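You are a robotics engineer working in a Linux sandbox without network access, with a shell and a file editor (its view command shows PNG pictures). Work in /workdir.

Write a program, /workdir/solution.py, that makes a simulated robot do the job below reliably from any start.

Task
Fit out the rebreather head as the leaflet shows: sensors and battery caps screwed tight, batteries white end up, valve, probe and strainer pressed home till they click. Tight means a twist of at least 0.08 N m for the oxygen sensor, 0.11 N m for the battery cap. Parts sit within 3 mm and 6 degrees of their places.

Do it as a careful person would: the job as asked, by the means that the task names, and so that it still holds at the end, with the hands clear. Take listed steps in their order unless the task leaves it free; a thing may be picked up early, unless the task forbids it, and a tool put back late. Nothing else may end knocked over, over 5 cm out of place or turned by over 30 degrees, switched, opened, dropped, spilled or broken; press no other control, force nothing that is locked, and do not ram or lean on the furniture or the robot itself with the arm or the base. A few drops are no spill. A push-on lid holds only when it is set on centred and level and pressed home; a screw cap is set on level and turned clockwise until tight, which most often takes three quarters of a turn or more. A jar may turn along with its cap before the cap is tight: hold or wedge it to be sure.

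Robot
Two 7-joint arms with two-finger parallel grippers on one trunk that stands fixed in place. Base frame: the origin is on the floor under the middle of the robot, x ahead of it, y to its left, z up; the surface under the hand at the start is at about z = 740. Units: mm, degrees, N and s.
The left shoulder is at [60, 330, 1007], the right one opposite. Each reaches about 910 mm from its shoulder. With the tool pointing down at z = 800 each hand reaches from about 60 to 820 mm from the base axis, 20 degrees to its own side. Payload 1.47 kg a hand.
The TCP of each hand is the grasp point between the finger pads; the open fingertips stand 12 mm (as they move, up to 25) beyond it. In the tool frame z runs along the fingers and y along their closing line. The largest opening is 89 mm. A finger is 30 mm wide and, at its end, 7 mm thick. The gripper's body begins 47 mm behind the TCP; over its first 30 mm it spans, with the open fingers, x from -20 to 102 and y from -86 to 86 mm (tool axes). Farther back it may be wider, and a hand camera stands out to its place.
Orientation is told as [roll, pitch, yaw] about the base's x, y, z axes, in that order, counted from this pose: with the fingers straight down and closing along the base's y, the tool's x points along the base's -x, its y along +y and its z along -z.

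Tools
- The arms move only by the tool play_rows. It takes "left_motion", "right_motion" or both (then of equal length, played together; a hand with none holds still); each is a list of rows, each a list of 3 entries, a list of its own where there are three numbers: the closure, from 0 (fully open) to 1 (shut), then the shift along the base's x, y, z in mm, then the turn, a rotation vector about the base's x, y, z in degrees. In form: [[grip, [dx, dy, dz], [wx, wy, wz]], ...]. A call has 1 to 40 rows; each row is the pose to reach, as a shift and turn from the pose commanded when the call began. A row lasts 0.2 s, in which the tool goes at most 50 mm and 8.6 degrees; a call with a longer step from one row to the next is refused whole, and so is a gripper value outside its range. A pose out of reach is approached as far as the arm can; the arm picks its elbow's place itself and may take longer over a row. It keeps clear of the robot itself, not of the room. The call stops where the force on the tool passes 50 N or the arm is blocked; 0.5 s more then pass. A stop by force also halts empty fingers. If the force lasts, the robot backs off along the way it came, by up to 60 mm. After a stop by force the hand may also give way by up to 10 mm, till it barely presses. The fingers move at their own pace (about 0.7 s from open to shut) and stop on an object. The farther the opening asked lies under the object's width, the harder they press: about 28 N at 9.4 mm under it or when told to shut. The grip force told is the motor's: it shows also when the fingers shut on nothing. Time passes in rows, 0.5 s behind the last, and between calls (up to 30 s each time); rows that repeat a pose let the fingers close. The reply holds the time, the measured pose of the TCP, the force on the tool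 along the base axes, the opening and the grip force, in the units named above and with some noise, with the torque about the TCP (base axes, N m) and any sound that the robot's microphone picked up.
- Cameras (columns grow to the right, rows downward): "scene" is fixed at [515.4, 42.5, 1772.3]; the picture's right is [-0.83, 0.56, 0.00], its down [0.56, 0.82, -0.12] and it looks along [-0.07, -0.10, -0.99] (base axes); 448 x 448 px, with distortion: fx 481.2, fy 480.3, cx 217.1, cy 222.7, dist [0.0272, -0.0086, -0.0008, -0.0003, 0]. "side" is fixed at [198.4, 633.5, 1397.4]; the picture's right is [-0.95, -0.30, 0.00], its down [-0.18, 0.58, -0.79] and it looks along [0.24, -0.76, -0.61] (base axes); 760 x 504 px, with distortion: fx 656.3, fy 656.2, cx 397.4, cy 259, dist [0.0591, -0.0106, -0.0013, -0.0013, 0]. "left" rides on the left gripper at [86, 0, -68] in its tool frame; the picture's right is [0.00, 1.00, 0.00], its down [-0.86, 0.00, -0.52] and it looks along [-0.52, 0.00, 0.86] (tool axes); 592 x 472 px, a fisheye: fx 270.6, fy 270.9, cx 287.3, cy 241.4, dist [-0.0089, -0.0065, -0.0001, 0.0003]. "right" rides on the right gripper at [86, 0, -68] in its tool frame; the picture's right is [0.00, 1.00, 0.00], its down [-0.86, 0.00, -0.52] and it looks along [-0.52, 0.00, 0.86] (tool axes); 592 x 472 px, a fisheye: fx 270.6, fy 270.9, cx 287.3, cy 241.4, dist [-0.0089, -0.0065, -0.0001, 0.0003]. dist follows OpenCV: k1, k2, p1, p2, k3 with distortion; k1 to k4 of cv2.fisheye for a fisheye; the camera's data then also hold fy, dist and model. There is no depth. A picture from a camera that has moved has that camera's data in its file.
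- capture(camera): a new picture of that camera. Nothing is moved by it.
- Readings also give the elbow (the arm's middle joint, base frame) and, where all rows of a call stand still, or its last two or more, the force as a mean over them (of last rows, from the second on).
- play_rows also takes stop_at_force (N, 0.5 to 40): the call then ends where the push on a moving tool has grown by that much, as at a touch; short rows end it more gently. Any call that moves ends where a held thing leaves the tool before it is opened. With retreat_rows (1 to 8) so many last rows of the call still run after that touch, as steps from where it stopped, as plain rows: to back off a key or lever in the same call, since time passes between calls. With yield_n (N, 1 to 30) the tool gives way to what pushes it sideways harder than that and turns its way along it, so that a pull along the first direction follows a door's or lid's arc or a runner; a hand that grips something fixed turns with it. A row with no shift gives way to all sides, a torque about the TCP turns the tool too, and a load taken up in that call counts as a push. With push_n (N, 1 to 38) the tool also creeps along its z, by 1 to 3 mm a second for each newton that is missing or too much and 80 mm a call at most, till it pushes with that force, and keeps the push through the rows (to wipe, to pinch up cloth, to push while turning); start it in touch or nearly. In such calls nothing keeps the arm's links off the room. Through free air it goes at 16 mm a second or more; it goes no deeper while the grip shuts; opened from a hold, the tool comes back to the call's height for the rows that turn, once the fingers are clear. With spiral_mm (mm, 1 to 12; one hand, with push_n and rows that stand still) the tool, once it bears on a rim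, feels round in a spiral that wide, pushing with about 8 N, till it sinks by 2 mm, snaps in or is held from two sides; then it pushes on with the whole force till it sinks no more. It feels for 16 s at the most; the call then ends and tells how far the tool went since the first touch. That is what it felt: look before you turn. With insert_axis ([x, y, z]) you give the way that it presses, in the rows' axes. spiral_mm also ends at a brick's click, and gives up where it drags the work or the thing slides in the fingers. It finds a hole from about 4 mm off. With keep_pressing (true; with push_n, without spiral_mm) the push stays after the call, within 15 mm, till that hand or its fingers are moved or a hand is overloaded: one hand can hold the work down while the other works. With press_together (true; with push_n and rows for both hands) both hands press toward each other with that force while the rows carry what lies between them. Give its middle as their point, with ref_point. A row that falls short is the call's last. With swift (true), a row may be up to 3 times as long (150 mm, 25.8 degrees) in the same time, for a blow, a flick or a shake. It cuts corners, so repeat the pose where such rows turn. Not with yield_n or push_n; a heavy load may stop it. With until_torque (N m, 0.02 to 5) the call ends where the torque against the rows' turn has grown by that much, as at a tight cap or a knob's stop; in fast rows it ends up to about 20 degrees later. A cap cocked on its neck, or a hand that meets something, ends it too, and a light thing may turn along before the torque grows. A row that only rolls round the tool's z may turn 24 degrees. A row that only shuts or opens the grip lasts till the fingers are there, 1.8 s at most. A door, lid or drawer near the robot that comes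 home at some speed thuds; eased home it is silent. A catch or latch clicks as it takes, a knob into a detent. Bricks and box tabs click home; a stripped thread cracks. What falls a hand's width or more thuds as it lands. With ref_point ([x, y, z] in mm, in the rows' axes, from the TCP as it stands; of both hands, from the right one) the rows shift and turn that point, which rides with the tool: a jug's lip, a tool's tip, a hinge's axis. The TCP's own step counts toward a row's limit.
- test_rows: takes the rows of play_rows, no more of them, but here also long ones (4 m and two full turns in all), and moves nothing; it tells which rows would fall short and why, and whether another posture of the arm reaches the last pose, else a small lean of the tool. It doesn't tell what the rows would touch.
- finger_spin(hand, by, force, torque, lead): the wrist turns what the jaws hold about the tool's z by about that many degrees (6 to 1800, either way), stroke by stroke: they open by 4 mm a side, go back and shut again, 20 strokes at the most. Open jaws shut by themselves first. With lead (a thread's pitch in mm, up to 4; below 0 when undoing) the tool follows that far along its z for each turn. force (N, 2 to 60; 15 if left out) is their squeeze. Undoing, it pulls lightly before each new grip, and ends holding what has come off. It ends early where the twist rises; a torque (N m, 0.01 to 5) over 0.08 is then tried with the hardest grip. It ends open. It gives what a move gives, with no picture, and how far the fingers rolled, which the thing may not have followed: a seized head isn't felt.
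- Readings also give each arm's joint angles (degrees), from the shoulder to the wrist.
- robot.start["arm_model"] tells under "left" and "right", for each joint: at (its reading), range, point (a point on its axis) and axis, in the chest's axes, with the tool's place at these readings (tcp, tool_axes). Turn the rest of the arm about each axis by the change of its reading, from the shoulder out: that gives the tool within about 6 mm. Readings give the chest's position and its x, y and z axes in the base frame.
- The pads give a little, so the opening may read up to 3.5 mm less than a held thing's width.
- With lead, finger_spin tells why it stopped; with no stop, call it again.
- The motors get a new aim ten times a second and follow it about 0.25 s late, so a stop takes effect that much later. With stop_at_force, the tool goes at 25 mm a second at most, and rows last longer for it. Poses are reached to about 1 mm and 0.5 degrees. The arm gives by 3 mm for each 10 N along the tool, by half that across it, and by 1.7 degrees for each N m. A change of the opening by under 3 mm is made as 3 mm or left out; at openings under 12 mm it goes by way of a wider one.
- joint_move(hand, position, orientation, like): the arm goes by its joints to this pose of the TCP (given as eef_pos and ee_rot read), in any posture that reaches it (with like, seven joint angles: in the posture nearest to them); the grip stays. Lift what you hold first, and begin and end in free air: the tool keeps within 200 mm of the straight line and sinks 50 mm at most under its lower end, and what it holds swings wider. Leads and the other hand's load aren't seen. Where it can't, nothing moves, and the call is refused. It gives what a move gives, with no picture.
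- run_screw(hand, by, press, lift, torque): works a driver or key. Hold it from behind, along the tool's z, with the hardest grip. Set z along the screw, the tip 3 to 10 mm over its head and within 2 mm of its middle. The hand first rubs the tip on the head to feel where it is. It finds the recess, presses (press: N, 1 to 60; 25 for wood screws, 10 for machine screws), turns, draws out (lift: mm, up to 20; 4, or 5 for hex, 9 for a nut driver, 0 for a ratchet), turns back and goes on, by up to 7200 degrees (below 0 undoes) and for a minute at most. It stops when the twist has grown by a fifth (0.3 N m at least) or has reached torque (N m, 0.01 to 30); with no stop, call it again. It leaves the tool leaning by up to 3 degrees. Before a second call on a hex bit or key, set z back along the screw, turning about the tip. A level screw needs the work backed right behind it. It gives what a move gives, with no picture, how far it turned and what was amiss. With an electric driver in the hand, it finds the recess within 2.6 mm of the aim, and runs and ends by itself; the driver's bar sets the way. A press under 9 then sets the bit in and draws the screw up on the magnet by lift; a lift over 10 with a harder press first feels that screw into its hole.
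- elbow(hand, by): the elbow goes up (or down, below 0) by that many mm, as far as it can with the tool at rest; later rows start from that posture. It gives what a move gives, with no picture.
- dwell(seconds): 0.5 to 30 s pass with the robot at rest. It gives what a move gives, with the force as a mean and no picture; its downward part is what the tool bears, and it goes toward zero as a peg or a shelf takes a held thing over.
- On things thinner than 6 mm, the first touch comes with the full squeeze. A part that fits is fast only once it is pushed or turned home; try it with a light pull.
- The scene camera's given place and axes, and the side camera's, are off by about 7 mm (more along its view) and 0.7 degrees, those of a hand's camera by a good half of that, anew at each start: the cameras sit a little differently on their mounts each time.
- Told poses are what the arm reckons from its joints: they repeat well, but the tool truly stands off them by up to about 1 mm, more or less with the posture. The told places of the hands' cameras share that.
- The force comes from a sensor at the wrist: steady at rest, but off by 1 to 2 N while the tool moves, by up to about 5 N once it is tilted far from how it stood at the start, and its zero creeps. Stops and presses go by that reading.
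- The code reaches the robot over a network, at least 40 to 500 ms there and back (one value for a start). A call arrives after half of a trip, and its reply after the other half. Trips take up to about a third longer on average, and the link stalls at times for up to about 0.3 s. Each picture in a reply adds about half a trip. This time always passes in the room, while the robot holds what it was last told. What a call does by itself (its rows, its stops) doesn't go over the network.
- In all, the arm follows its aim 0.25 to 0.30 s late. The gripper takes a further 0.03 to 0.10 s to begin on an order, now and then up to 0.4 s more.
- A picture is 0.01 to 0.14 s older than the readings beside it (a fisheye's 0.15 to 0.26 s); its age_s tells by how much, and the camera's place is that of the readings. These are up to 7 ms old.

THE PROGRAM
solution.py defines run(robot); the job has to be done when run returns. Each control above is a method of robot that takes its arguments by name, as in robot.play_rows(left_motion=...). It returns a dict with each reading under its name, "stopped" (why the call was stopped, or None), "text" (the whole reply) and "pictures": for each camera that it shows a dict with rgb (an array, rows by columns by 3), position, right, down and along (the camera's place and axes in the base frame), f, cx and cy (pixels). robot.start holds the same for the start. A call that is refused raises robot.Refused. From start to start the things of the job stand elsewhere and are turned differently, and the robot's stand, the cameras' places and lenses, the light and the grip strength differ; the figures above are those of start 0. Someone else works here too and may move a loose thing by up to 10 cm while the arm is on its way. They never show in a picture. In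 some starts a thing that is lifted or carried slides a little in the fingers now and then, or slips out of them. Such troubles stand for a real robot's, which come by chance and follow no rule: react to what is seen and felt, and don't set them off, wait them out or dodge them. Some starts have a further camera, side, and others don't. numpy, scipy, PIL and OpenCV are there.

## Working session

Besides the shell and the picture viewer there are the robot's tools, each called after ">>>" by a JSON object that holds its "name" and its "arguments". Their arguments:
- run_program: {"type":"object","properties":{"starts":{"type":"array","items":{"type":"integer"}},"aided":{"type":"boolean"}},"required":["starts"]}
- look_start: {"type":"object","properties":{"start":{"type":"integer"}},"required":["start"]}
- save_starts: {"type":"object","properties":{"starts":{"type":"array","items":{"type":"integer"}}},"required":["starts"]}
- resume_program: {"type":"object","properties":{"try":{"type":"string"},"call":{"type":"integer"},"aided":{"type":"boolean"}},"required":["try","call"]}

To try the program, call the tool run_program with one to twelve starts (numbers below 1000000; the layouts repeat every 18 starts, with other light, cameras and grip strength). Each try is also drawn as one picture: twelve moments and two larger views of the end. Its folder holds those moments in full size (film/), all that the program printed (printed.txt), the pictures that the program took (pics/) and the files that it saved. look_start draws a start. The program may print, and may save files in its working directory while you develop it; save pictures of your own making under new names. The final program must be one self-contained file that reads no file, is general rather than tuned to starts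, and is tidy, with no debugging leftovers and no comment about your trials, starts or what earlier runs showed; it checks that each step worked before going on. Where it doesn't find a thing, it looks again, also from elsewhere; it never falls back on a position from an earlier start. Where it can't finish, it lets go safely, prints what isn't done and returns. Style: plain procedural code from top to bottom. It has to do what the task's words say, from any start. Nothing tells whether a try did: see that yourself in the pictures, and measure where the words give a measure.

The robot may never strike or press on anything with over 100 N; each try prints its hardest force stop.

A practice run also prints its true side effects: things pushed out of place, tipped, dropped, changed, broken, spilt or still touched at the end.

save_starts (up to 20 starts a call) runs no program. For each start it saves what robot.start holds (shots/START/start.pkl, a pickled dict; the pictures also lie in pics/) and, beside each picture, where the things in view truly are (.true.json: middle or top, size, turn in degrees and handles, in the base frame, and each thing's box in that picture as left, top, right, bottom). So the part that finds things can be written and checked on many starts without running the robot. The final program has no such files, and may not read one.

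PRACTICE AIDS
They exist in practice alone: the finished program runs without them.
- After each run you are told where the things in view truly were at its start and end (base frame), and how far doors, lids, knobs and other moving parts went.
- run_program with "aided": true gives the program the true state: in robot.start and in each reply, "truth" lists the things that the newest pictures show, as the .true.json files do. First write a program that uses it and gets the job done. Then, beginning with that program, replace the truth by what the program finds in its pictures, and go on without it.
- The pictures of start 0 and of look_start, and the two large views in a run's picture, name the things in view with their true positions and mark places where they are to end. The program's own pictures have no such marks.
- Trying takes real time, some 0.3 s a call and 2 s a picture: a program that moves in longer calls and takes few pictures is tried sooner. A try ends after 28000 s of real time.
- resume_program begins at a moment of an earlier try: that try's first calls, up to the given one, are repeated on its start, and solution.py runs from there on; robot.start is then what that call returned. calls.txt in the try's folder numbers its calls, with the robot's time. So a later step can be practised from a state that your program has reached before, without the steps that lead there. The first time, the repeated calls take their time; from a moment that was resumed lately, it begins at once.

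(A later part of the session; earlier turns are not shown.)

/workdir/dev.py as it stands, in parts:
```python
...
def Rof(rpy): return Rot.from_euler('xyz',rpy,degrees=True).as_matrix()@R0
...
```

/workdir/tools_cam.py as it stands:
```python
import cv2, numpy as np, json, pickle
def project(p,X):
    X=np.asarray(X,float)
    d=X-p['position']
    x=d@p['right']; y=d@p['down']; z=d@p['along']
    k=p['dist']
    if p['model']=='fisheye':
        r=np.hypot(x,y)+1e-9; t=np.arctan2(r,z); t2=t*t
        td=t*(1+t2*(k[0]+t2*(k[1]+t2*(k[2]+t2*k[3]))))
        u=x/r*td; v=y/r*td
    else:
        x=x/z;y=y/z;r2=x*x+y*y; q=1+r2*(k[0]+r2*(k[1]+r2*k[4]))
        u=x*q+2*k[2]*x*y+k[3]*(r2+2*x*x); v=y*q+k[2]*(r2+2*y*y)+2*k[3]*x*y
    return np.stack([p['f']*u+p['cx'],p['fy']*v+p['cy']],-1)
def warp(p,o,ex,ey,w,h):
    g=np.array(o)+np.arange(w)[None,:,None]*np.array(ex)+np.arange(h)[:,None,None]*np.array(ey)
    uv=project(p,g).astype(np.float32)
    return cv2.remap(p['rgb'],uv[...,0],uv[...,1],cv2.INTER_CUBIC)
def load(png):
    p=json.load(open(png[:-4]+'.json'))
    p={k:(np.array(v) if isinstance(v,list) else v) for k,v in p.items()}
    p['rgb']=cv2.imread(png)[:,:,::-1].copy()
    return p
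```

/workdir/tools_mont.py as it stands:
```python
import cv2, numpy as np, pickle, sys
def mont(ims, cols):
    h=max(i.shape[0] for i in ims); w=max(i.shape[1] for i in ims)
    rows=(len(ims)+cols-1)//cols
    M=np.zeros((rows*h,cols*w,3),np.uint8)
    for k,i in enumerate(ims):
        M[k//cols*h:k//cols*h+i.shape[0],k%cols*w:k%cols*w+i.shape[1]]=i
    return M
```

View /workdir/v/l1.png

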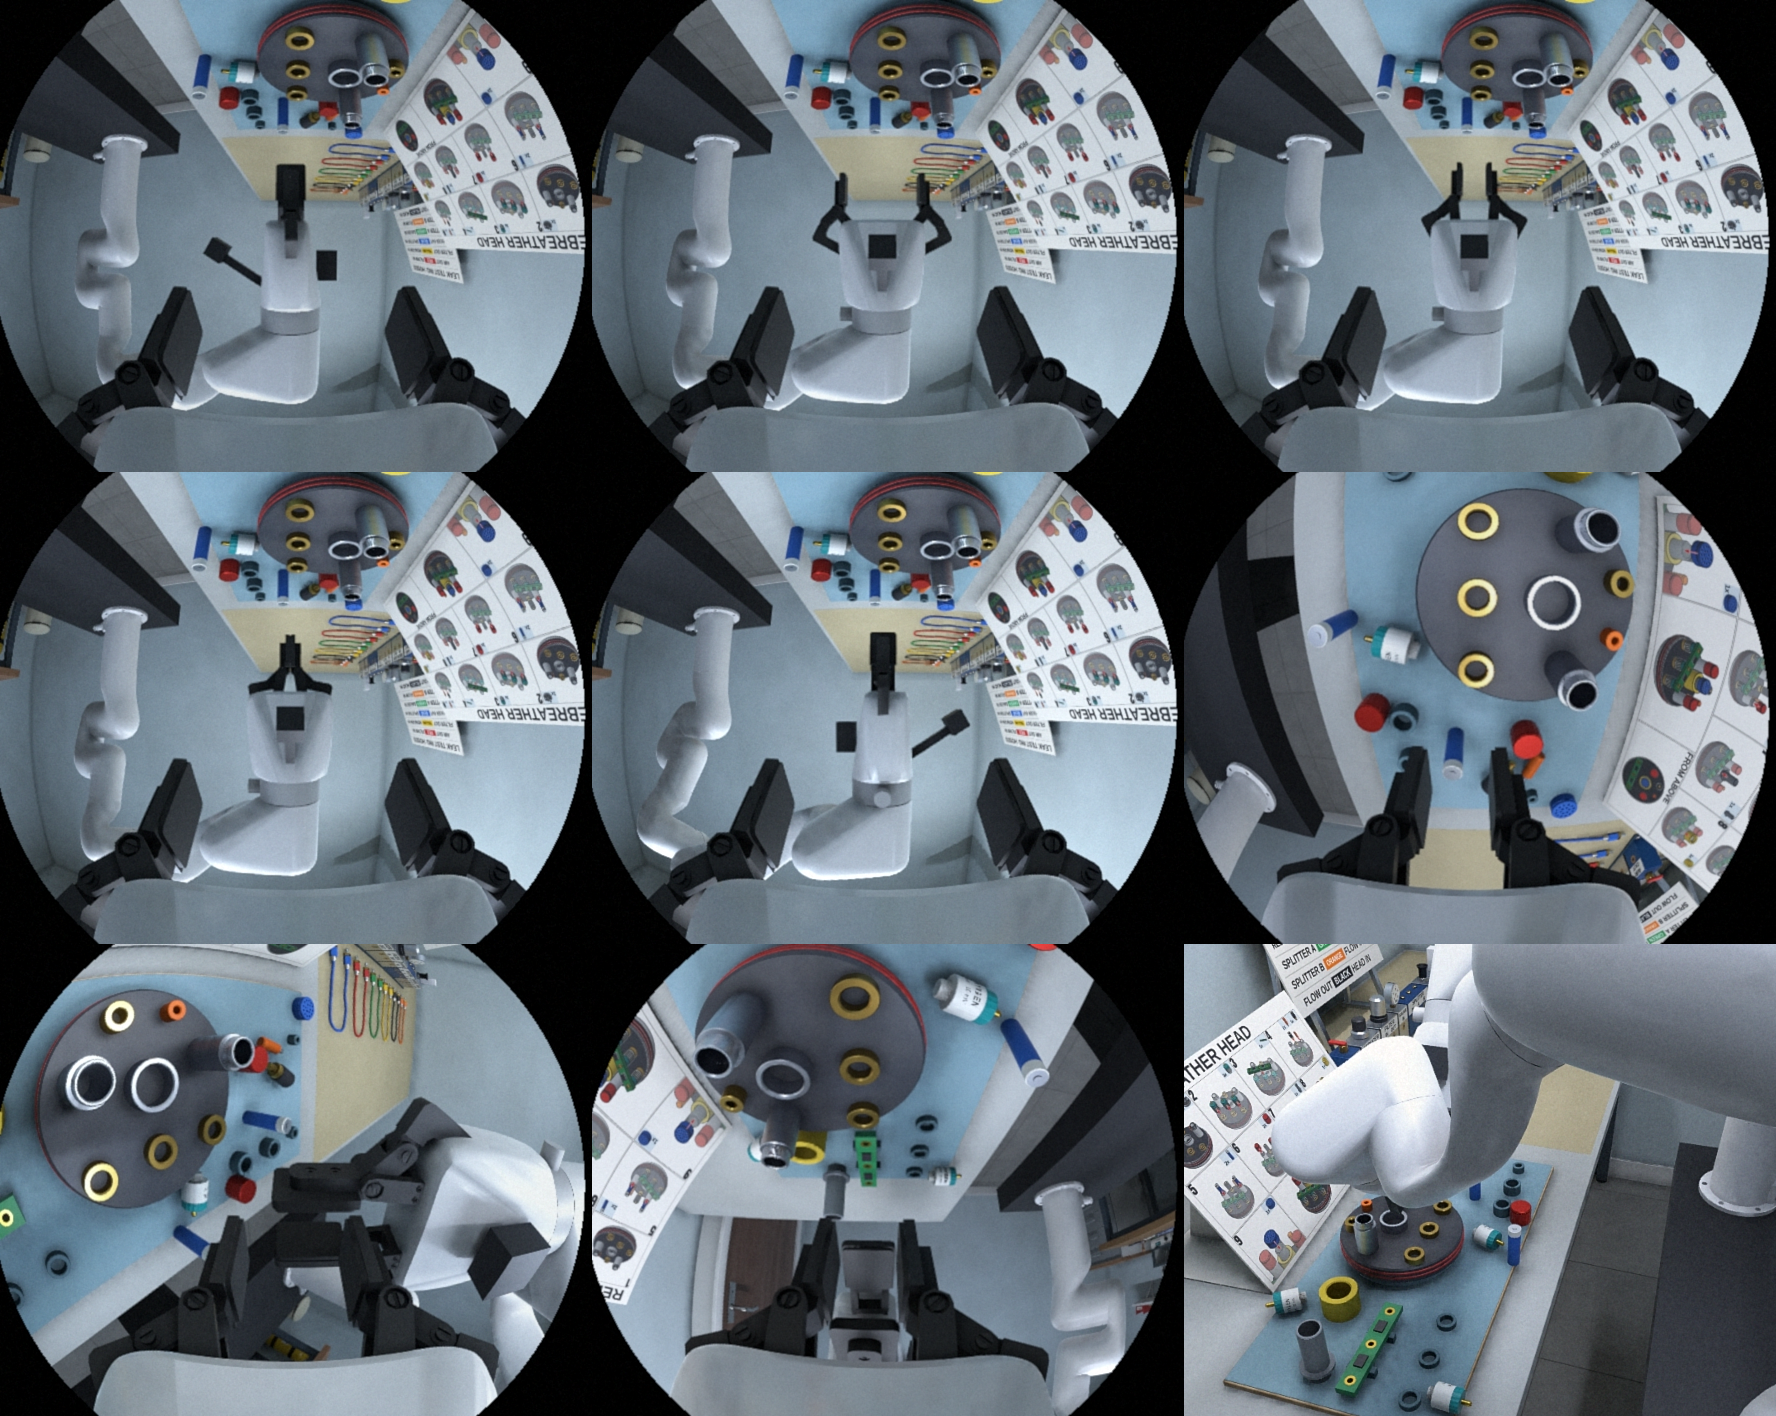

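```bash
cd /workdir; cat >> tools_cam.py <<'E'
def gridview(p,o,ex,ey,xr,yr,s,step=10):
    """plane through o spanned by unit ex, ey; ranges in mm; s px per mm"""
    ex=np.array(ex,float);ey=np.array(ey,float)
    w=int((xr[1]-xr[0])*s);h=int((yr[1]-yr[0])*s)
    im=warp(p,np.array(o)+ex*xr[0]+ey*yr[0],ex/s,ey/s,w,h)[:,:,::-1].copy()
    im=(255*(im/255.)**0.75).astype(np.uint8)
    ov=im.copy()
    for x in range(int(np.ceil(xr[0]/step))*step,int(xr[1]),step):
        cv2.line(ov,(int((x-xr[0])*s),0),(int((x-xr[0])*s),h),(0,255,255) if x else (0,0,255),1)
        if x%(2*step)==0: cv2.putText(im,str(x),(int((x-xr[0])*s)+2,10),0,.35,(0,0,255),1);cv2.putText(ov,str(x),(int((x-xr[0])*s)+2,10),0,.35,(0,0,255),1)
    for y in range(int(np.ceil(yr[0]/step))*step,int(yr[1]),step):
        cv2.line(ov,(0,int((y-yr[0])*s)),(w,int((y-yr[0])*s)),(0,255,255) if y else (0,0,255),1)
        if y%(2*step)==0: cv2.putText(im,str(y),(0,int((y-yr[0])*s)-2),0,.35,(0,0,255),1);cv2.putText(ov,str(y),(0,int((y-yr[0])*s)-2),0,.35,(0,0,255),1)
    return cv2.addWeighted(im,.7,ov,.3,0)
E
python3 -c "
from tools_mont import *
from tools_cam import *
from dev import *
P=pickle.load(open('runs/004_start0/pics.pkl','rb'))
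ims=[]
for i,ax in ((0,0),(1,1),(5,1),(7,1)):
    p=P[i]; R=Rof(p['state']['right_ee_rot']); o=p['state']['right_eef_pos']
    if ax==0: ims.append(gridview(p,o,R[:,0],R[:,2],(-80,120),(-190,40),3.2))
    else: ims.append(gridview(p,o,R[:,1],R[:,2],(-20,100),(-190,40),3.2))
cv2.imwrite('v/l1.png',np.hstack(ims))
"
```

```text
(no output)
```

View /workdir/v/l1.png

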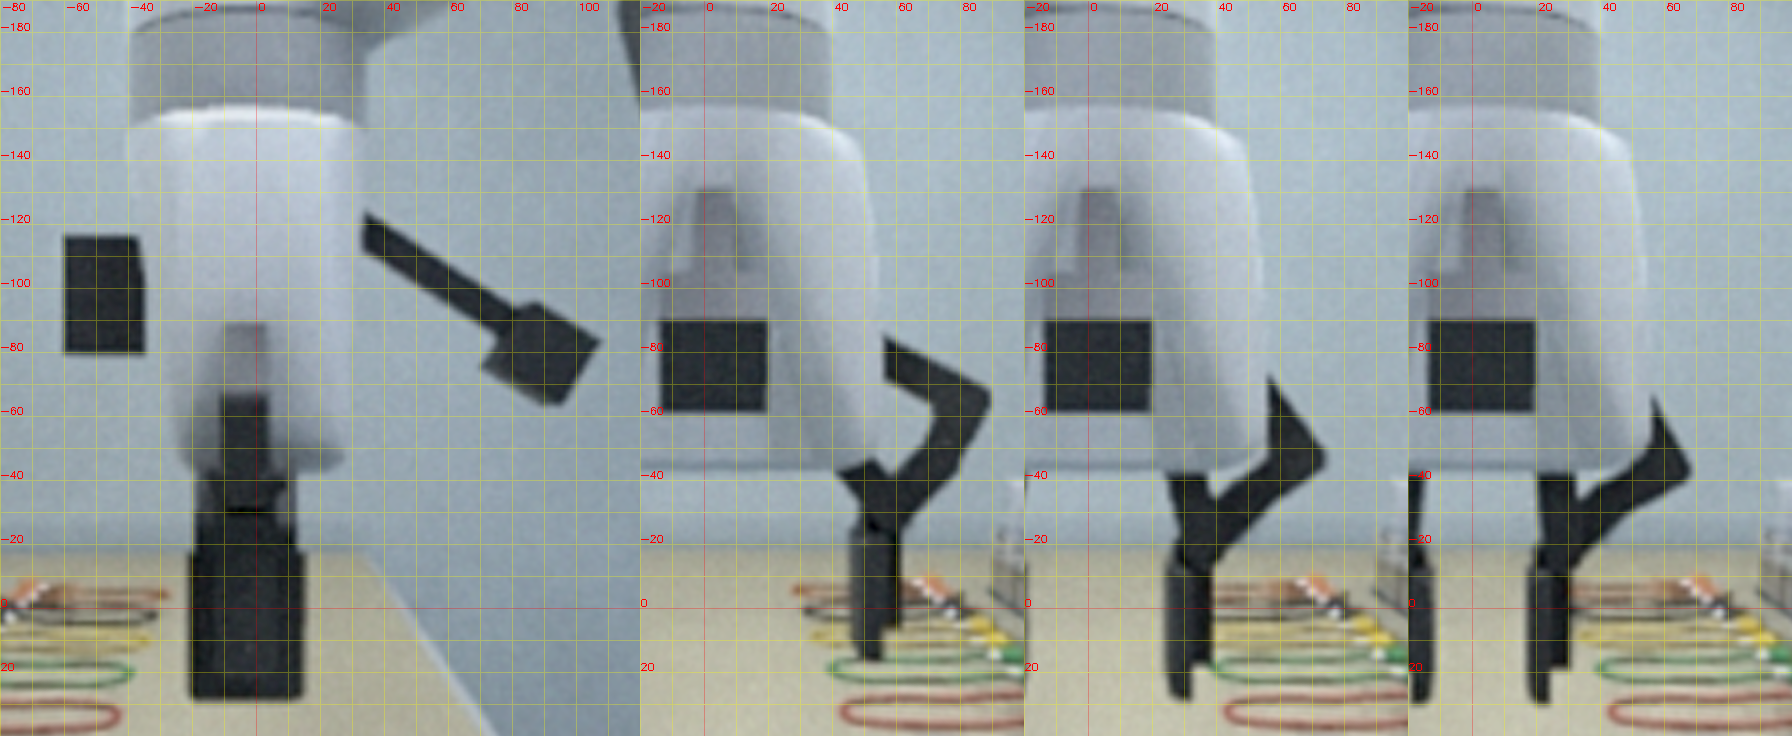

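```bash
cd /workdir; mkdir -p src
cat > src/a_base.py <<'E'
import cv2
import numpy as np
from scipy.spatial.transform import Rotation

HANDS = ("left", "right")
UP = np.array([0.0, 0.0, 1.0])
TOOL_DOWN = np.diag([-1.0, 1.0, -1.0])
CAMERA_IN_TOOL = np.array([86.0, 0.0, -68.0])
FULL_OPENING = 88.8

world = {}


def unit(v):
    v = np.asarray(v, float)
    return v / (np.linalg.norm(v, axis=-1, keepdims=True) + 1e-12)


def dot(a, b):
    return np.sum(a * b, axis=-1, keepdims=True)


def across(v, axis):
    """The part of v that is square to a unit axis."""
    return v - axis * dot(v, axis)


def angle(a, b):
    return np.degrees(np.arccos(np.clip(dot(unit(a), unit(b))[..., 0], -1, 1)))


def turn(vector):
    """Rotation matrix of a rotation vector in degrees."""
    return Rotation.from_rotvec(np.array(vector, float), degrees=True).as_matrix()


def turn_vector(matrix):
    return Rotation.from_matrix(matrix).as_rotvec(degrees=True)


def swing(a, b):
    """Shortest rotation vector that takes direction a to direction b."""
    return unit(np.cross(a, b)) * angle(a, b)


def frame(z, x):
    """Axes with the given z, and x as near as possible to the given one."""
    z = unit(z)
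    x = unit(across(np.asarray(x, float), z))
    return np.stack([x, np.cross(z, x), z], axis=-1)


def heading(degrees):
    a = np.radians(degrees)
    return np.stack([np.cos(a), np.sin(a), np.zeros_like(a)], axis=-1)


def other(hand):
    return HANDS[hand == "left"]
E
cat > src/m_motion.py <<'E'
def send(control, **arguments):
    """Calls a control of the robot and keeps its readings."""
    reply = getattr(world["robot"], control)(**arguments)
    world["reading"] = reply
    return reply


def tool(hand):
    """Measured position and axes of a hand's TCP."""
    reading = world["reading"]
    axes = Rotation.from_euler("xyz", reading[hand + "_ee_rot"], degrees=True).as_matrix()
    return np.array(reading[hand + "_eef_pos"]), axes @ TOOL_DOWN


def width(hand):
    return world["reading"][hand + "_gripper_width"]


def force(hand):
    return np.array(world["reading"][hand + "_contact_force"])


def arm_strain(hand, position, axes):
    """How far the arm must stretch for a pose, and the wrist's twist from its middle."""
    shoulder = world["shoulder"][hand]
    z = axes[..., 2]
    flange = position - 247 * z
    side = unit(across(shoulder - flange, z))
    for _ in range(3):
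        line = flange + 76 * side - shoulder
        stretch = np.linalg.norm(line, axis=-1, keepdims=True)
        ahead = (297.7**2 - 351.2**2 + stretch**2) / (2 * stretch)
        rise = np.sqrt(np.maximum(297.7**2 - ahead**2, 0)) + 77
        forearm = shoulder + ahead * unit(line) + rise * unit(across(UP, unit(line)))
        side = unit(across(forearm - flange, z))
    twist = np.degrees(np.arctan2(-dot(side, axes[..., 1]), -dot(side, axes[..., 0])))
    return stretch[..., 0], twist[..., 0]


def wrist_twist(hand):
    """The twist of arm_strain as the last joint reads it."""
    model = world["robot"].start["arm_model"][hand]
    sense = -np.sign(np.dot(model["axis"][6], np.array(model["tool_axes"])[2]))
    return sense * world["reading"][hand + "_joint angles"][6]


def path(hand, start, goal, step, turn_step, unwind=False):
    """Poses on a straight line; with unwind the tool rolls the way that the wrist allows."""
    (p0, r0), (p1, r1) = start, goal
    lean = swing(r0[:, 2], r1[:, 2])
    roll = turn_vector((turn(lean) @ r0).T @ r1)[2]

    def poses(count):
        s = np.arange(count + 1)[:, None] / count
        return p0 + s * (p1 - p0), turn(s * lean) @ r0 @ turn(s * roll * UP)

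    if unwind:
        twist = np.unwrap(arm_strain(hand, *poses(24))[1], period=360)
        twist += 360 * round((wrist_twist(hand) - twist[0]) / 360)
        roll += 360 * round(twist[-1] / 360)
    count = max(np.linalg.norm(p1 - p0) / step, np.hypot(np.linalg.norm(lean), roll) / turn_step)
    return list(zip(*poses(int(count) + 1)))[1:]


def play(tracks, **options):
    """Plays lists of poses, one for each hand named, in as few calls as will do."""
    count = max(len(track) for track in tracks.values())
    origin = {hand: tool(hand) for hand in tracks}
    for first in range(0, count, 40):
        motions = {}
        for hand, track in tracks.items():
            p0, r0 = origin[hand]
            part = [track[min(i, len(track) - 1)] for i in range(first, min(first + 40, count))]
            motions[hand + "_motion"] = [
                [world["grip"][hand], (p - p0).tolist(), turn_vector(r @ r0.T).tolist()] for p, r in part
            ]
            origin[hand] = part[-1]
        reply = send("play_rows", **motions, **options)
        if reply["stopped"]:
            break
    return reply


def move(hand, position, axes=None, step=40, hold=0, **options):
    """A straight move; hold adds rows that stand still."""
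    start = tool(hand)
    track = path(hand, start, (position, start[1] if axes is None else axes), step, 8.4)
    return play({hand: track + track[-1:] * hold}, **options)


def set_opening(hand, opening, wait=True):
    """Sets the opening in mm, at once or along with the next move."""
    world["grip"][hand] = float(np.clip(1 - opening / FULL_OPENING, 0, 1))
    if wait:
        play({hand: [tool(hand)]})
E
cat > solution.py <<'E'
import sys,pickle,time; sys.path.insert(0,'/workdir')
exec(open('/workdir/src/a_base.py').read()); exec(open('/workdir/src/m_motion.py').read())
PICS=[]
def cap(c,tag):
    r=world['robot'].capture(camera=c); p=r['pictures'][c]; p['cam']=c; p['tag']=tag; p['tool']=tool(c); p['width']=width(c); PICS.append(p)
def go(goals):
    t=world['reading']['time']
    r=play({h:path(h,tool(h),g,70,18,True) for h,g in goals.items()},swift=True)
    for h,g in goals.items():
        p,R=tool(h)
        print(h,'%.1f'%(r['time']-t),np.round(g[0]),'err %.1f %.1f'%(np.linalg.norm(p-g[0]),np.linalg.norm(turn_vector(R@g[1].T))),np.round(arm_strain(h,*g)),round(wrist_twist(h)),r[h+'_joint angles'],r['stopped'],file=LOG,flush=True)
def run(robot):
    global LOG; LOG=open('log.txt','w'); print('T0',time.time(),file=LOG)
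    world.update(robot=robot,reading=robot.start,grip={'left':0,'right':0},shoulder={'left':np.array([60,330,1007.]),'right':np.array([60,-330,1007.])})
    T=robot.start['truth']; T=T['things'] if isinstance(T,dict) else T
    H=np.array([t for t in T if t['name']=='rebreather head'][0]['centre']); H[2]=0
    sg={'left':1,'right':-1}
    go({h:(H+[-60,230*sg[h],1000],TOOL_DOWN) for h in HANDS})
    for h in HANDS: cap(h,'s1')
    go({h:(H+[-40,230*sg[h],1000],frame(-UP,heading(180))@turn([0,-20,0])) for h in HANDS})
    for h in HANDS: cap(h,'s2')
    for h in HANDS:
        for az,z in ((180,920),(-90*sg[h],920),(0,920),(90*sg[h],920)):
            R=frame(-UP,heading(az)); go({h:(H+[-25,0,z],R)}); cap(h,'cal')
        R=frame([0.0,-0.5*sg[h],-.866],heading(0)); go({h:(H+[-40,30*sg[h],920],R)}); cap(h,'cal')
        R=frame([0.6,-0.0,-.8],heading(0)); go({h:(H+[-110,0,900],R)}); cap(h,'cal')
        for t in T:
            c=np.array(t['centre'])
            if t['name'].startswith('rebreather') or 'size' not in t: continue
            if (c[1]>H[1]) != (h=='left'): continue
            az=t['yaw']+90 if t['tilt']>45 else 180
            R=frame(-UP,heading(az))
            p=np.array([c[0],c[1],885.])
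            if abs(arm_strain(h,p,R)[1])>140: R=frame(-UP,heading(az+180))
            p=p-R[:,0]*30
            if arm_strain(h,p,R)[0]>635 or p[0]>H[0]+110: continue
            go({h:(p,R)}); cap(h,t['name'])
        go({h:(H+[-100,300*sg[h],1000],frame(-UP,heading(-90*sg[h])))})
    for k in range(8):
        p,R=tool('right'); d=[[.5,0,0],[.5,0,0],[-.3,0,0],[0,.4,0],[0,-1,0],[0,0,1],[0,0,-.3],[0,0,0]][k]
        move('right',p+d); print(d,np.round(tool('right')[0]-p,1),file=LOG)
    pickle.dump((PICS,T),open('pics.pkl','wb'))
    print('T1',time.time(),file=LOG,flush=True)
E
```

```text
(no output)
```

>>> {"name": "run_program", "arguments": {"starts": [0,2,3,5,9,11,13,16,17], "aided": true}}

```text
start 0: the program ran to its end; ended at 56 s after 64 calls; force stops 0; side effects: none; picture: runs/005_start0/film.png
truly, at the start (base frame, mm): sensor contact bar middle [490.0, 165.0, 769.0], turned -90.0 degrees; battery middle [468.0, -179.0, 783.0], turned 85.0 degrees; battery middle [368.0, -49.0, 783.0], turned 29.0 degrees; centre tube middle [539.0, 209.0, 791.0], turned -173.0 degrees; water trap sleeve middle [562.0, 106.0, 769.0], turned 156.0 degrees; oxygen sensor middle [412.0, -73.0, 766.0], turned 74.0 degrees; oxygen sensor middle [630.0, 127.0, 766.0], turned 125.0 degrees; oxygen sensor middle [374.0, 206.0, 765.0], turned 92.0 degrees; battery cap middle [543.0, -176.0, 765.0], turned -81.0 degrees; battery cap middle [383.0, -145.0, 765.0], turned -54.0 degrees; solenoid valve middle [519.0, -232.0, 764.0], turned -31.0 degrees; temperature probe middle [556.0, -224.0, 759.0], turned -19.0 degrees; strainer cap middle [615.0, -298.0, 759.0], turned 79.0 degrees; rebreather head middle [530.0, -30.0, 797.0], turned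 -90.0 degrees; rebreather job board middle [505.0, -30.0, 754.0], turned -90.0 degrees; rebreather head leaflet middle [776.0, -103.0, 873.0], turned -87.0 degrees
truly, at the end (base frame, mm): sensor contact bar middle [490.0, 165.0, 769.0], turned -90.0 degrees; battery middle [468.0, -179.0, 783.0], turned 85.0 degrees; battery middle [368.0, -49.0, 783.0], turned 29.0 degrees; centre tube middle [539.0, 209.0, 791.0], turned -173.0 degrees; water trap sleeve middle [562.0, 106.0, 769.0], turned 156.0 degrees; oxygen sensor middle [412.0, -73.0, 766.0], turned 74.0 degrees; oxygen sensor middle [630.0, 127.0, 766.0], turned 125.0 degrees; oxygen sensor middle [374.0, 206.0, 765.0], turned 92.0 degrees; battery cap middle [543.0, -176.0, 765.0], turned -81.0 degrees; battery cap middle [383.0, -145.0, 765.0], turned -54.0 degrees; solenoid valve middle [519.0, -232.0, 764.0], turned -31.0 degrees; temperature probe middle [556.0, -224.0, 759.0], turned -19.0 degrees; strainer cap middle [615.0, -298.0, 759.0], turned 79.0 degrees; blue hose middle [652.0, -455.0, 744.0]; rebreather head middle [530.0, -30.0, 797.0], turned -90.0 degrees; rebreather job board middle [505.0, -30.0, 754.0], turned -90.0 degrees

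start 2: the program ran to its end; ended at 68 s after 64 calls; force stops 0; side effects: none; picture: runs/005_start2/film.png
truly, at the start (base frame, mm): sensor contact bar middle [590.0, 65.0, 769.0], turned -90.0 degrees; battery middle [432.0, -263.0, 749.0], turned -85.0 degrees; battery middle [562.0, -289.0, 783.0], turned 21.0 degrees; centre tube middle [819.0, 112.0, 758.0], turned -92.0 degrees; water trap sleeve middle [674.0, 108.0, 769.0], turned 75.0 degrees; oxygen sensor middle [506.0, 146.0, 765.0], turned 119.0 degrees; oxygen sensor middle [485.0, 53.0, 766.0], turned -23.0 degrees; oxygen sensor middle [487.0, -55.0, 766.0], turned -73.0 degrees; battery cap middle [577.0, -344.0, 765.0], turned -77.0 degrees; battery cap middle [678.0, -289.0, 765.0], turned -147.0 degrees; solenoid valve middle [559.0, -393.0, 764.0], turned -82.0 degrees; temperature probe middle [513.0, -215.0, 758.0], turned 60.0 degrees; strainer cap middle [459.0, -350.0, 757.0], turned -32.0 degrees; rebreather head middle [630.0, -130.0, 797.0], turned -90.0 degrees; rebreather job board middle [605.0, -130.0, 754.0], turned -90.0 degrees
truly, at the end (base frame, mm): sensor contact bar middle [590.0, 65.0, 769.0], turned -90.0 degrees; battery middle [432.0, -263.0, 749.0], turned -85.0 degrees; battery middle [562.0, -289.0, 783.0], turned 21.0 degrees; centre tube middle [819.0, 112.0, 758.0], turned -92.0 degrees; water trap sleeve middle [674.0, 108.0, 769.0], turned 75.0 degrees; oxygen sensor middle [506.0, 146.0, 765.0], turned 119.0 degrees; oxygen sensor middle [485.0, 53.0, 766.0], turned -23.0 degrees; oxygen sensor middle [487.0, -55.0, 766.0], turned -73.0 degrees; battery cap middle [577.0, -344.0, 765.0], turned -77.0 degrees; battery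 cap middle [678.0, -289.0, 765.0], turned -147.0 degrees; solenoid valve middle [559.0, -393.0, 764.0], turned -82.0 degrees; temperature probe middle [513.0, -215.0, 758.0], turned 60.0 degrees; strainer cap middle [459.0, -350.0, 757.0], turned -32.0 degrees; blue hose middle [753.0, -555.0, 744.0]; rebreather head middle [630.0, -130.0, 797.0], turned -90.0 degrees; rebreather job board middle [605.0, -130.0, 754.0], turned -90.0 degrees

start 3: the program ran to its end; ended at 65 s after 66 calls; force stops 0; side effects: none; picture: runs/005_start3/film.png
truly, at the start (base frame, mm): sensor contact bar middle [540.0, 115.0, 769.0], turned -90.0 degrees; battery middle [611.0, -343.0, 783.0], turned 129.0 degrees; battery middle [378.0, -329.0, 749.0], turned -90.0 degrees; centre tube middle [651.0, 189.0, 791.0], turned 81.0 degrees; water trap sleeve middle [421.0, -150.0, 769.0], turned -152.0 degrees; oxygen sensor middle [600.0, 127.0, 766.0], turned 67.0 degrees; oxygen sensor middle [644.0, 57.0, 766.0], turned -59.0 degrees; oxygen sensor middle [415.0, 171.0, 765.0], turned 74.0 degrees; battery cap middle [395.0, 18.0, 757.0], turned 92.0 degrees; battery cap middle [557.0, -295.0, 765.0], turned -69.0 degrees; solenoid valve middle [442.0, -248.0, 764.0], turned -26.0 degrees; temperature probe middle [584.0, -197.0, 758.0], turned 75.0 degrees; strainer cap middle [675.0, -260.0, 759.0], turned 153.0 degrees; rebreather head middle [580.0, -80.0, 797.0], turned -90.0 degrees; rebreather job board middle [555.0, -80.0, 754.0], turned -90.0 degrees; blue hose middle [703.0, -505.0, 744.0]
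truly, at the end (base frame, mm): sensor contact bar middle [540.0, 115.0, 769.0], turned -90.0 degrees; battery middle [611.0, -343.0, 783.0], turned 129.0 degrees; battery middle [378.0, -329.0, 749.0], turned -90.0 degrees; centre tube middle [651.0, 189.0, 791.0], turned 81.0 degrees; water trap sleeve middle [421.0, -150.0, 769.0], turned -152.0 degrees; oxygen sensor middle [600.0, 127.0, 766.0], turned 67.0 degrees; oxygen sensor middle [644.0, 57.0, 766.0], turned -59.0 degrees; oxygen sensor middle [415.0, 171.0, 765.0], turned 74.0 degrees; battery cap middle [395.0, 18.0, 757.0], turned 92.0 degrees; battery cap middle [557.0, -295.0, 765.0], turned -69.0 degrees; solenoid valve middle [442.0, -248.0, 764.0], turned -26.0 degrees; temperature probe middle [584.0, -197.0, 758.0], turned 75.0 degrees; strainer cap middle [675.0, -260.0, 759.0], turned 153.0 degrees; blue hose middle [703.0, -505.0, 744.0]; rebreather head middle [580.0, -80.0, 797.0], turned -90.0 degrees; rebreather job board middle [555.0, -80.0, 754.0], turned -90.0 degrees

start 5: the program ran to its end; ended at 69 s after 64 calls; force stops 0; side effects: none; picture: runs/005_start5/film.png
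truly, at the start (base frame, mm): sensor contact bar middle [590.0, 115.0, 769.0], turned -90.0 degrees; battery middle [479.0, -109.0, 783.0], turned 142.0 degrees; battery middle [431.0, -201.0, 749.0], turned 87.0 degrees; centre tube middle [675.0, 160.0, 791.0], turned 90.0 degrees; water trap sleeve middle [701.0, 62.0, 769.0], turned 136.0 degrees; oxygen sensor middle [891.0, 175.0, 755.0], turned 178.0 degrees; oxygen sensor middle [475.0, 115.0, 766.0], turned 0.0 degrees; oxygen sensor middle [506.0, -60.0, 766.0], turned 169.0 degrees; battery cap middle [497.0, -1.0, 765.0], turned -96.0 degrees; battery cap middle [656.0, -204.0, 765.0], turned -86.0 degrees; solenoid valve middle [598.0, -232.0, 764.0], turned 81.0 degrees; temperature probe middle [717.0, -258.0, 758.0], turned -45.0 degrees; strainer cap middle [750.0, -363.0, 754.0], turned -127.0 degrees; rebreather head middle [630.0, -80.0, 797.0], turned -90.0 degrees; rebreather job board middle [605.0, -80.0, 754.0], turned -90.0 degrees
truly, at the end (base frame, mm): sensor contact bar middle [590.0, 115.0, 769.0], turned -90.0 degrees; battery middle [479.0, -109.0, 783.0], turned 142.0 degrees; battery middle [431.0, -201.0, 749.0], turned 87.0 degrees; centre tube middle [675.0, 160.0, 791.0], turned 90.0 degrees; water trap sleeve middle [701.0, 62.0, 769.0], turned 136.0 degrees; oxygen sensor middle [891.0, 175.0, 755.0], turned 178.0 degrees; oxygen sensor middle [475.0, 115.0, 766.0], turned 0.0 degrees; oxygen sensor middle [506.0, -60.0, 766.0], turned 169.0 degrees; battery cap middle [497.0, -1.0, 765.0], turned -96.0 degrees; battery cap middle [656.0, -204.0, 765.0], turned -86.0 degrees; solenoid valve middle [598.0, -232.0, 764.0], turned 81.0 degrees; temperature probe middle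 [717.0, -258.0, 758.0], turned -45.0 degrees; strainer cap middle [750.0, -363.0, 754.0], turned -127.0 degrees; blue hose middle [752.0, -505.0, 744.0]; rebreather head middle [630.0, -80.0, 797.0], turned -90.0 degrees; rebreather job board middle [605.0, -80.0, 754.0], turned -90.0 degrees

start 9: the program ran to its end; ended at 71 s after 66 calls; force stops 0; side effects: none; picture: runs/005_start9/film.png
truly, at the start (base frame, mm): sensor contact bar middle [590.0, 115.0, 769.0], turned -90.0 degrees; battery middle [704.0, -394.0, 749.0], turned 0.0 degrees; battery middle [606.0, -203.0, 783.0], turned -123.0 degrees; centre tube middle [707.0, 181.0, 791.0], turned 125.0 degrees; water trap sleeve middle [653.0, 103.0, 769.0], turned -176.0 degrees; oxygen sensor middle [492.0, 230.0, 755.0], turned 144.0 degrees; oxygen sensor middle [447.0, -19.0, 755.0], turned 168.0 degrees; oxygen sensor middle [450.0, 141.0, 760.0], turned 165.0 degrees; battery cap middle [441.0, -278.0, 756.0], turned -85.0 degrees; battery cap middle [546.0, -383.0, 756.0], turned -180.0 degrees; solenoid valve middle [428.0, -178.0, 753.0], turned -58.0 degrees; temperature probe middle [734.0, -307.0, 758.0], turned -29.0 degrees; strainer cap middle [459.0, 25.0, 757.0], turned 69.0 degrees; rebreather head middle [630.0, -80.0, 797.0], turned -90.0 degrees; rebreather job board middle [605.0, -80.0, 754.0], turned -90.0 degrees
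truly, at the end (base frame, mm): sensor contact bar middle [590.0, 115.0, 769.0], turned -90.0 degrees; battery middle [704.0, -394.0, 749.0], turned 0.0 degrees; battery middle [606.0, -203.0, 783.0], turned -123.0 degrees; centre tube middle [707.0, 181.0, 791.0], turned 125.0 degrees; water trap sleeve middle [653.0, 103.0, 769.0], turned -176.0 degrees; oxygen sensor middle [492.0, 230.0, 755.0], turned 144.0 degrees; oxygen sensor middle [447.0, -19.0, 755.0], turned 168.0 degrees; oxygen sensor middle [450.0, 141.0, 760.0], turned 165.0 degrees; battery cap middle [441.0, -278.0, 756.0], turned -85.0 degrees; battery cap middle [546.0, -383.0, 756.0], turned -180.0 degrees; solenoid valve middle [428.0, -178.0, 753.0], turned -58.0 degrees; temperature probe middle [734.0, -307.0, 758.0], turned -29.0 degrees; strainer cap middle [459.0, 25.0, 757.0], turned 69.0 degrees; blue hose middle [753.0, -505.0, 744.0]; rebreather head middle [630.0, -80.0, 797.0], turned -90.0 degrees; rebreather job board middle [605.0, -80.0, 754.0], turned -90.0 degrees

start 11: the program ran to its end; ended at 71 s after 66 calls; force stops 0; side effects: none; picture: runs/005_start11/film.png
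truly, at the start (base frame, mm): sensor contact bar middle [540.0, 215.0, 769.0], turned -90.0 degrees; battery middle [418.0, -11.0, 783.0], turned -84.0 degrees; battery middle [430.0, -167.0, 783.0], turned 113.0 degrees; centre tube middle [638.0, 380.0, 758.0], turned 158.0 degrees; water trap sleeve middle [419.0, 42.0, 769.0], turned -174.0 degrees; oxygen sensor middle [505.0, 236.0, 766.0], turned -52.0 degrees; oxygen sensor middle [675.0, 177.0, 766.0], turned -22.0 degrees; oxygen sensor middle [501.0, 326.0, 755.0], turned 19.0 degrees; battery cap middle [430.0, 110.0, 765.0], turned 33.0 degrees; battery cap middle [658.0, -215.0, 765.0], turned 44.0 degrees; solenoid valve middle [549.0, -215.0, 764.0], turned 71.0 degrees; temperature probe middle [428.0, -67.0, 758.0], turned 80.0 degrees; strainer cap middle [633.0, -148.0, 759.0], turned 111.0 degrees; rebreather head middle [580.0, 20.0, 797.0], turned -90.0 degrees; rebreather job board middle [555.0, 20.0, 754.0], turned -90.0 degrees
truly, at the end (base frame, mm): sensor contact bar middle [540.0, 215.0, 769.0], turned -90.0 degrees; battery middle [418.0, -11.0, 783.0], turned -84.0 degrees; battery middle [430.0, -167.0, 783.0], turned 113.0 degrees; centre tube middle [638.0, 380.0, 758.0], turned 158.0 degrees; water trap sleeve middle [419.0, 42.0, 769.0], turned -174.0 degrees; oxygen sensor middle [505.0, 236.0, 766.0], turned -52.0 degrees; oxygen sensor middle [675.0, 177.0, 766.0], turned -22.0 degrees; oxygen sensor middle [501.0, 326.0, 755.0], turned 19.0 degrees; battery cap middle [430.0, 110.0, 765.0], turned 33.0 degrees; battery cap middle [658.0, -215.0, 765.0], turned 44.0 degrees; solenoid valve middle [549.0, -215.0, 764.0], turned 71.0 degrees; temperature probe middle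 [428.0, -67.0, 758.0], turned 80.0 degrees; strainer cap middle [633.0, -148.0, 759.0], turned 111.0 degrees; blue hose middle [702.0, -405.0, 744.0]; rebreather head middle [580.0, 20.0, 797.0], turned -90.0 degrees; rebreather job board middle [555.0, 20.0, 754.0], turned -90.0 degrees

start 13: the program ran to its end; ended at 61 s after 66 calls; force stops 0; side effects: none; picture: runs/005_start13/film.png
truly, at the start (base frame, mm): sensor contact bar middle [490.0, 215.0, 769.0], turned -90.0 degrees; battery middle [387.0, -148.0, 783.0], turned -18.0 degrees; battery middle [502.0, -200.0, 783.0], turned -80.0 degrees; centre tube middle [641.0, 269.0, 791.0], turned 179.0 degrees; water trap sleeve middle [566.0, 275.0, 769.0], turned 115.0 degrees; oxygen sensor middle [634.0, 177.0, 766.0], turned -30.0 degrees; oxygen sensor middle [554.0, 168.0, 766.0], turned 66.0 degrees; oxygen sensor middle [313.0, 45.0, 754.0], turned 49.0 degrees; battery cap middle [630.0, -119.0, 765.0], turned -158.0 degrees; battery cap middle [370.0, -14.0, 765.0], turned -82.0 degrees; solenoid valve middle [439.0, -181.0, 764.0], turned 116.0 degrees; temperature probe middle [620.0, -185.0, 759.0], turned -14.0 degrees; strainer cap middle [653.0, -232.0, 757.0], turned 35.0 degrees; rebreather head middle [530.0, 20.0, 797.0], turned -90.0 degrees; rebreather job board middle [505.0, 20.0, 754.0], turned -90.0 degrees
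truly, at the end (base frame, mm): sensor contact bar middle [490.0, 215.0, 769.0], turned -90.0 degrees; battery middle [387.0, -148.0, 783.0], turned -18.0 degrees; battery middle [502.0, -200.0, 783.0], turned -80.0 degrees; centre tube middle [641.0, 269.0, 791.0], turned 179.0 degrees; water trap sleeve middle [566.0, 275.0, 769.0], turned 115.0 degrees; oxygen sensor middle [634.0, 177.0, 766.0], turned -30.0 degrees; oxygen sensor middle [554.0, 168.0, 766.0], turned 66.0 degrees; oxygen sensor middle [313.0, 45.0, 754.0], turned 49.0 degrees; battery cap middle [630.0, -119.0, 765.0], turned -158.0 degrees; battery cap middle [370.0, -14.0, 765.0], turned -82.0 degrees; solenoid valve middle [439.0, -181.0, 764.0], turned 116.0 degrees; temperature probe middle [620.0, -185.0, 759.0], turned -14.0 degrees; strainer cap middle [653.0, -232.0, 757.0], turned 35.0 degrees; blue hose middle [652.0, -405.0, 744.0]; rebreather head middle [530.0, 20.0, 797.0], turned -90.0 degrees; rebreather job board middle [505.0, 20.0, 754.0], turned -90.0 degrees

start 16: the program ran to its end; ended at 75 s after 66 calls; force stops 0; side effects: none; picture: runs/005_start16/film.png
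truly, at the start (base frame, mm): sensor contact bar middle [540.0, 115.0, 769.0], turned -90.0 degrees; battery middle [428.0, -302.0, 783.0], turned -10.0 degrees; battery middle [463.0, -169.0, 783.0], turned -83.0 degrees; centre tube middle [665.0, 273.0, 758.0], turned 167.0 degrees; water trap sleeve middle [481.0, 217.0, 765.0], turned 64.0 degrees; oxygen sensor middle [679.0, 74.0, 766.0], turned -9.0 degrees; oxygen sensor middle [441.0, -35.0, 766.0], turned 10.0 degrees; oxygen sensor middle [401.0, 31.0, 759.0], turned 159.0 degrees; battery cap middle [686.0, -336.0, 765.0], turned -143.0 degrees; battery cap middle [452.0, -118.0, 765.0], turned -100.0 degrees; solenoid valve middle [494.0, -348.0, 764.0], turned 71.0 degrees; temperature probe middle [430.0, -236.0, 759.0], turned -28.0 degrees; strainer cap middle [566.0, -308.0, 759.0], turned 55.0 degrees; rebreather head middle [580.0, -80.0, 797.0], turned -90.0 degrees; rebreather job board middle [555.0, -80.0, 754.0], turned -90.0 degrees
truly, at the end (base frame, mm): sensor contact bar middle [540.0, 115.0, 769.0], turned -90.0 degrees; battery middle [428.0, -302.0, 783.0], turned -10.0 degrees; battery middle [463.0, -169.0, 783.0], turned -83.0 degrees; centre tube middle [665.0, 273.0, 758.0], turned 167.0 degrees; water trap sleeve middle [481.0, 217.0, 765.0], turned 64.0 degrees; oxygen sensor middle [679.0, 74.0, 766.0], turned -9.0 degrees; oxygen sensor middle [441.0, -35.0, 766.0], turned 10.0 degrees; oxygen sensor middle [401.0, 31.0, 759.0], turned 159.0 degrees; battery cap middle [686.0, -336.0, 765.0], turned -143.0 degrees; battery cap middle [452.0, -118.0, 765.0], turned -100.0 degrees; solenoid valve middle [494.0, -348.0, 764.0], turned 71.0 degrees; temperature probe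 middle [430.0, -236.0, 759.0], turned -28.0 degrees; strainer cap middle [566.0, -308.0, 759.0], turned 55.0 degrees; blue hose middle [703.0, -505.0, 744.0]; rebreather head middle [580.0, -80.0, 797.0], turned -90.0 degrees; rebreather job board middle [555.0, -80.0, 754.0], turned -90.0 degrees

start 17: the program ran to its end; ended at 78 s after 64 calls; force stops 0; side effects: none; picture: runs/005_start17/film.png
truly, at the start (base frame, mm): sensor contact bar middle [640.0, 115.0, 769.0], turned -90.0 degrees; battery middle [637.0, -322.0, 783.0], turned 164.0 degrees; battery middle [771.0, -205.0, 783.0], turned 56.0 degrees; centre tube middle [757.0, 187.0, 791.0], turned -107.0 degrees; water trap sleeve middle [681.0, -214.0, 769.0], turned 153.0 degrees; oxygen sensor middle [499.0, 64.0, 759.0], turned 156.0 degrees; oxygen sensor middle [750.0, 93.0, 766.0], turned -20.0 degrees; oxygen sensor middle [517.0, 118.0, 765.0], turned 73.0 degrees; battery cap middle [727.0, -303.0, 765.0], turned -48.0 degrees; battery cap middle [485.0, -148.0, 757.0], turned 93.0 degrees; solenoid valve middle [522.0, -342.0, 763.0], turned 23.0 degrees; temperature probe middle [599.0, -298.0, 758.0], turned 15.0 degrees; strainer cap middle [547.0, -97.0, 759.0], turned -113.0 degrees; rebreather head middle [680.0, -80.0, 797.0], turned -90.0 degrees; rebreather job board middle [655.0, -80.0, 754.0], turned -90.0 degrees
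truly, at the end (base frame, mm): sensor contact bar middle [640.0, 115.0, 769.0], turned -90.0 degrees; battery middle [637.0, -322.0, 783.0], turned 164.0 degrees; battery middle [771.0, -205.0, 783.0], turned 56.0 degrees; centre tube middle [757.0, 187.0, 791.0], turned -107.0 degrees; water trap sleeve middle [681.0, -214.0, 769.0], turned 153.0 degrees; oxygen sensor middle [499.0, 64.0, 759.0], turned 156.0 degrees; oxygen sensor middle [750.0, 93.0, 766.0], turned -20.0 degrees; oxygen sensor middle [517.0, 118.0, 765.0], turned 73.0 degrees; battery cap middle [727.0, -303.0, 765.0], turned -48.0 degrees; battery cap middle [485.0, -148.0, 757.0], turned 93.0 degrees; solenoid valve middle [522.0, -342.0, 763.0], turned 23.0 degrees; temperature probe middle [599.0, -298.0, 758.0], turned 15.0 degrees; strainer cap middle [547.0, -97.0, 759.0], turned -113.0 degrees; blue hose middle [803.0, -505.0, 744.0]; rebreather head middle [680.0, -80.0, 797.0], turned -90.0 degrees; rebreather job board middle [655.0, -80.0, 754.0], turned -90.0 degrees
```

```bash
cd /workdir; grep -h "^T[01]" runs/005_start*/log.txt | tr '\n' ' '; echo; cut -c1-130 runs/005_start9/log.txt; tail -9 runs/005_start0/log.txt
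```

```text
T0 1798315054.1601534 T1 1798315176.9160912 T0 1798315011.6698647 T1 1798315155.2840557 T0 1798315013.6038163 T1 1798315144.6881137 T0 1798315089.143304 T1 1798315232.4329836 T0 1798315015.516549 T1 1798315166.7195814 T0 1798315014.4479809 T1 1798315158.946119 T0 1798315049.6597965 T1 1798315182.5156221 T0 1798315053.3739746 T1 1798315190.181533 T0 1798315056.4779015 T1 1798315194.4080112 
T0 1798315056.4779015
left 3.4 [ 570.  150. 1000.] err 1.0 0.0 [ 523. -161.] -164 [36.1, 13.4, -18.8, 95.6, 4.5, 71.8, -163.6] None
right 3.4 [ 570. -310. 1000.] err 1.4 0.2 [496. 178.] 146 [113.3, -45.6, -85.0, 100.2, -45.6, 86.5, -145.7] None
left 1.5 [ 590.  150. 1000.] err 0.6 0.3 [ 456. -154.] -154 [39.3, 3.5, -18.8, 113.8, -8.4, 44.6, -154.1] None
right 1.5 [ 590. -310. 1000.] err 0.7 0.3 [424. 177.] 139 [98.9, -46.7, -77.1, 117.0, -59.3, 64.9, -139.1] None
left 2.1 [605. -80. 920.] err 1.5 0.4 [ 627. -143.] -145 [40.4, 47.9, -6.6, 54.9, 4.8, 77.1, -145.0] None
left 2.2 [605. -80. 920.] err 2.0 0.3 [627. -53.] -60 [47.3, 50.4, -21.4, 52.3, 16.8, 79.5, -60.0] None
left 2.1 [605. -80. 920.] err 0.6 0.2 [627.  37.] 26 [53.5, 52.9, -35.2, 52.5, 27.7, 81.3, 26.2] None
left 1.9 [605. -80. 920.] err 0.6 0.1 [627. 127.] 113 [57.8, 56.8, -47.6, 50.8, 38.3, 84.9, 112.8] None
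left 2.1 [590. -50. 920.] err 0.6 0.5 [531.   9.] -1 [51.1, 31.7, -29.1, 91.1, 51.7, 57.4, -1.0] None
left 2.3 [520. -80. 900.] err 3.6 0.2 [461.  84.] 42 [106.2, 40.1, -64.7, 115.5, 15.9, 21.6, 41.9] None
left 1.4 [560. 115. 885.] err 2.2 0.5 [485.  23.] 6 [67.5, 27.6, -50.8, 105.8, 25.6, 58.5, 5.9] None
left 2.1 [677. 181. 885.] err 2.5 0.3 [573.  14.] -3 [43.2, 44.4, -43.6, 78.1, 30.7, 69.4, -2.7] None
left 1.3 [623. 103. 885.] err 2.5 0.6 [546.  22.] 5 [56.1, 39.3, -45.9, 87.8, 29.6, 65.6, 4.8] None
left 2.6 [510. 254. 885.] err 1.4 0.2 [ 400. -116.] -119 [45.1, 4.0, -35.7, 127.5, 3.0, 49.1, -118.6] None
left 1.8 [453.  10. 885.] err 1.8 0.4 [449. -63.] -68 [64.5, 14.1, -26.7, 115.2, 7.7, 52.9, -68.3] None
left 1.6 [458. 170. 885.] err 1.7 0.3 [374. -83.] -82 [54.5, -1.9, -32.7, 133.2, -1.1, 48.2, -82.5] None
left 2.9 [429.  25. 885.] err 1.7 0.2 [422.  40.] 35 [69.6, 8.4, -31.1, 122.5, 5.9, 50.4, 35.1] None
left 2.1 [ 530.  220. 1000.] err 0.8 0.5 [472. -77.] -78 [50.7, 1.7, -38.0, 110.0, 1.2, 68.7, -78.2] None
right 2.3 [605. -80. 920.] err 2.3 0.4 [548. 155.] 127 [156.8, -52.9, -105.8, 84.3, -51.1, 81.4, -127.2] None
right 2.6 [605. -80. 920.] err 1.6 0.5 [548.  65.] 43 [161.2, -43.2, -118.3, 86.6, -39.2, 73.5, -42.7] None
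right 2.1 [605. -80. 920.] err 1.8 0.2 [548. -25.] -44 [165.3, -38.6, -126.2, 86.9, -32.3, 70.9, 44.1] None
right 1.8 [605. -80. 920.] err 1.5 0.4 [ 548. -115.] -133 [166.0, -37.9, -127.7, 87.1, -31.2, 70.1, 133.3] None
right 2.2 [ 590. -110.  920.] err 0.3 0.6 [484.   6.] -39 [129.0, -57.6, -96.9, 106.7, -36.9, 53.9, 39.2] None
right 1.7 [520. -80. 900.] err 0.8 0.5 [355. -77.] -92 [137.9, -10.7, -106.0, 133.8, -73.4, 27.9, 91.7] None
right 3.0 [ 704. -424.  885.] err 2.1 0.2 [588.  98.] 72 [134.3, -63.8, -107.1, 68.7, -59.2, 85.2, -72.5] None
right 2.1 [ 576. -203.  885.] err 1.6 0.6 [472. -14.] -44 [133.4, -41.8, -106.1, 107.0, -44.5, 67.1, 43.6] None
right 2.2 [ 411. -281.  885.] err 0.5 0.4 [305.  -3.] -39 [81.3, -44.1, -68.4, 144.1, -45.6, 64.4, 38.7] None
right 2.9 [ 546. -353.  885.] err 1.1 0.3 [429. -87.] -107 [112.1, -23.0, -109.7, 119.5, -26.9, 55.4, 107.1] None
right 3.1 [ 403. -194.  885.] err 1.2 0.4 [318.  10.] -25 [98.7, -43.0, -71.6, 141.2, -45.7, 64.5, 25.4] None
right 2.6 [ 719. -333.  885.] err 1.0 0.1 [597.  61.] 37 [144.9, -62.9, -110.6, 65.7, -56.8, 84.4, -37.2] None
right 1.7 [ 530. -380. 1000.] err 0.7 0.5 [464.  96.] 60 [96.5, -50.0, -75.9, 108.9, -48.3, 87.8, -60.1] None
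[0.5, 0, 0] [0.1 0.  0. ]
[0.5, 0, 0] [ 1.6 -0.8  0.2]
[-0.3, 0, 0] [-0.1  0.   0. ]
[0, 0.4, 0] [-0.5  1.3  0. ]
[0, -1, 0] [ 0.7 -1.1 -0.3]
[0, 0, 1] [-0.5  0.   0.3]
[0, 0, -0.3] [ 0.1 -0.1  0.2]
[0, 0, 0] [ 0.   0.  -0.1]
T1 1798315194.4080112
[0.5, 0, 0] [ 0.1  0.  -0.2]
[0.5, 0, 0] [ 0.9 -0.4  0. ]
[-0.3, 0, 0] [-0.1  0.   0. ]
[0, 0.4, 0] [0.5 0.5 0. ]
[0, -1, 0] [-0.6 -0.9  0.1]
[0, 0, 1] [0.  0.1 1. ]
[0, 0, -0.3] [ 0.1  0.1 -0.1]
[0, 0, 0] [-0.1  0.   0. ]
T1 1798315176.9160912
```

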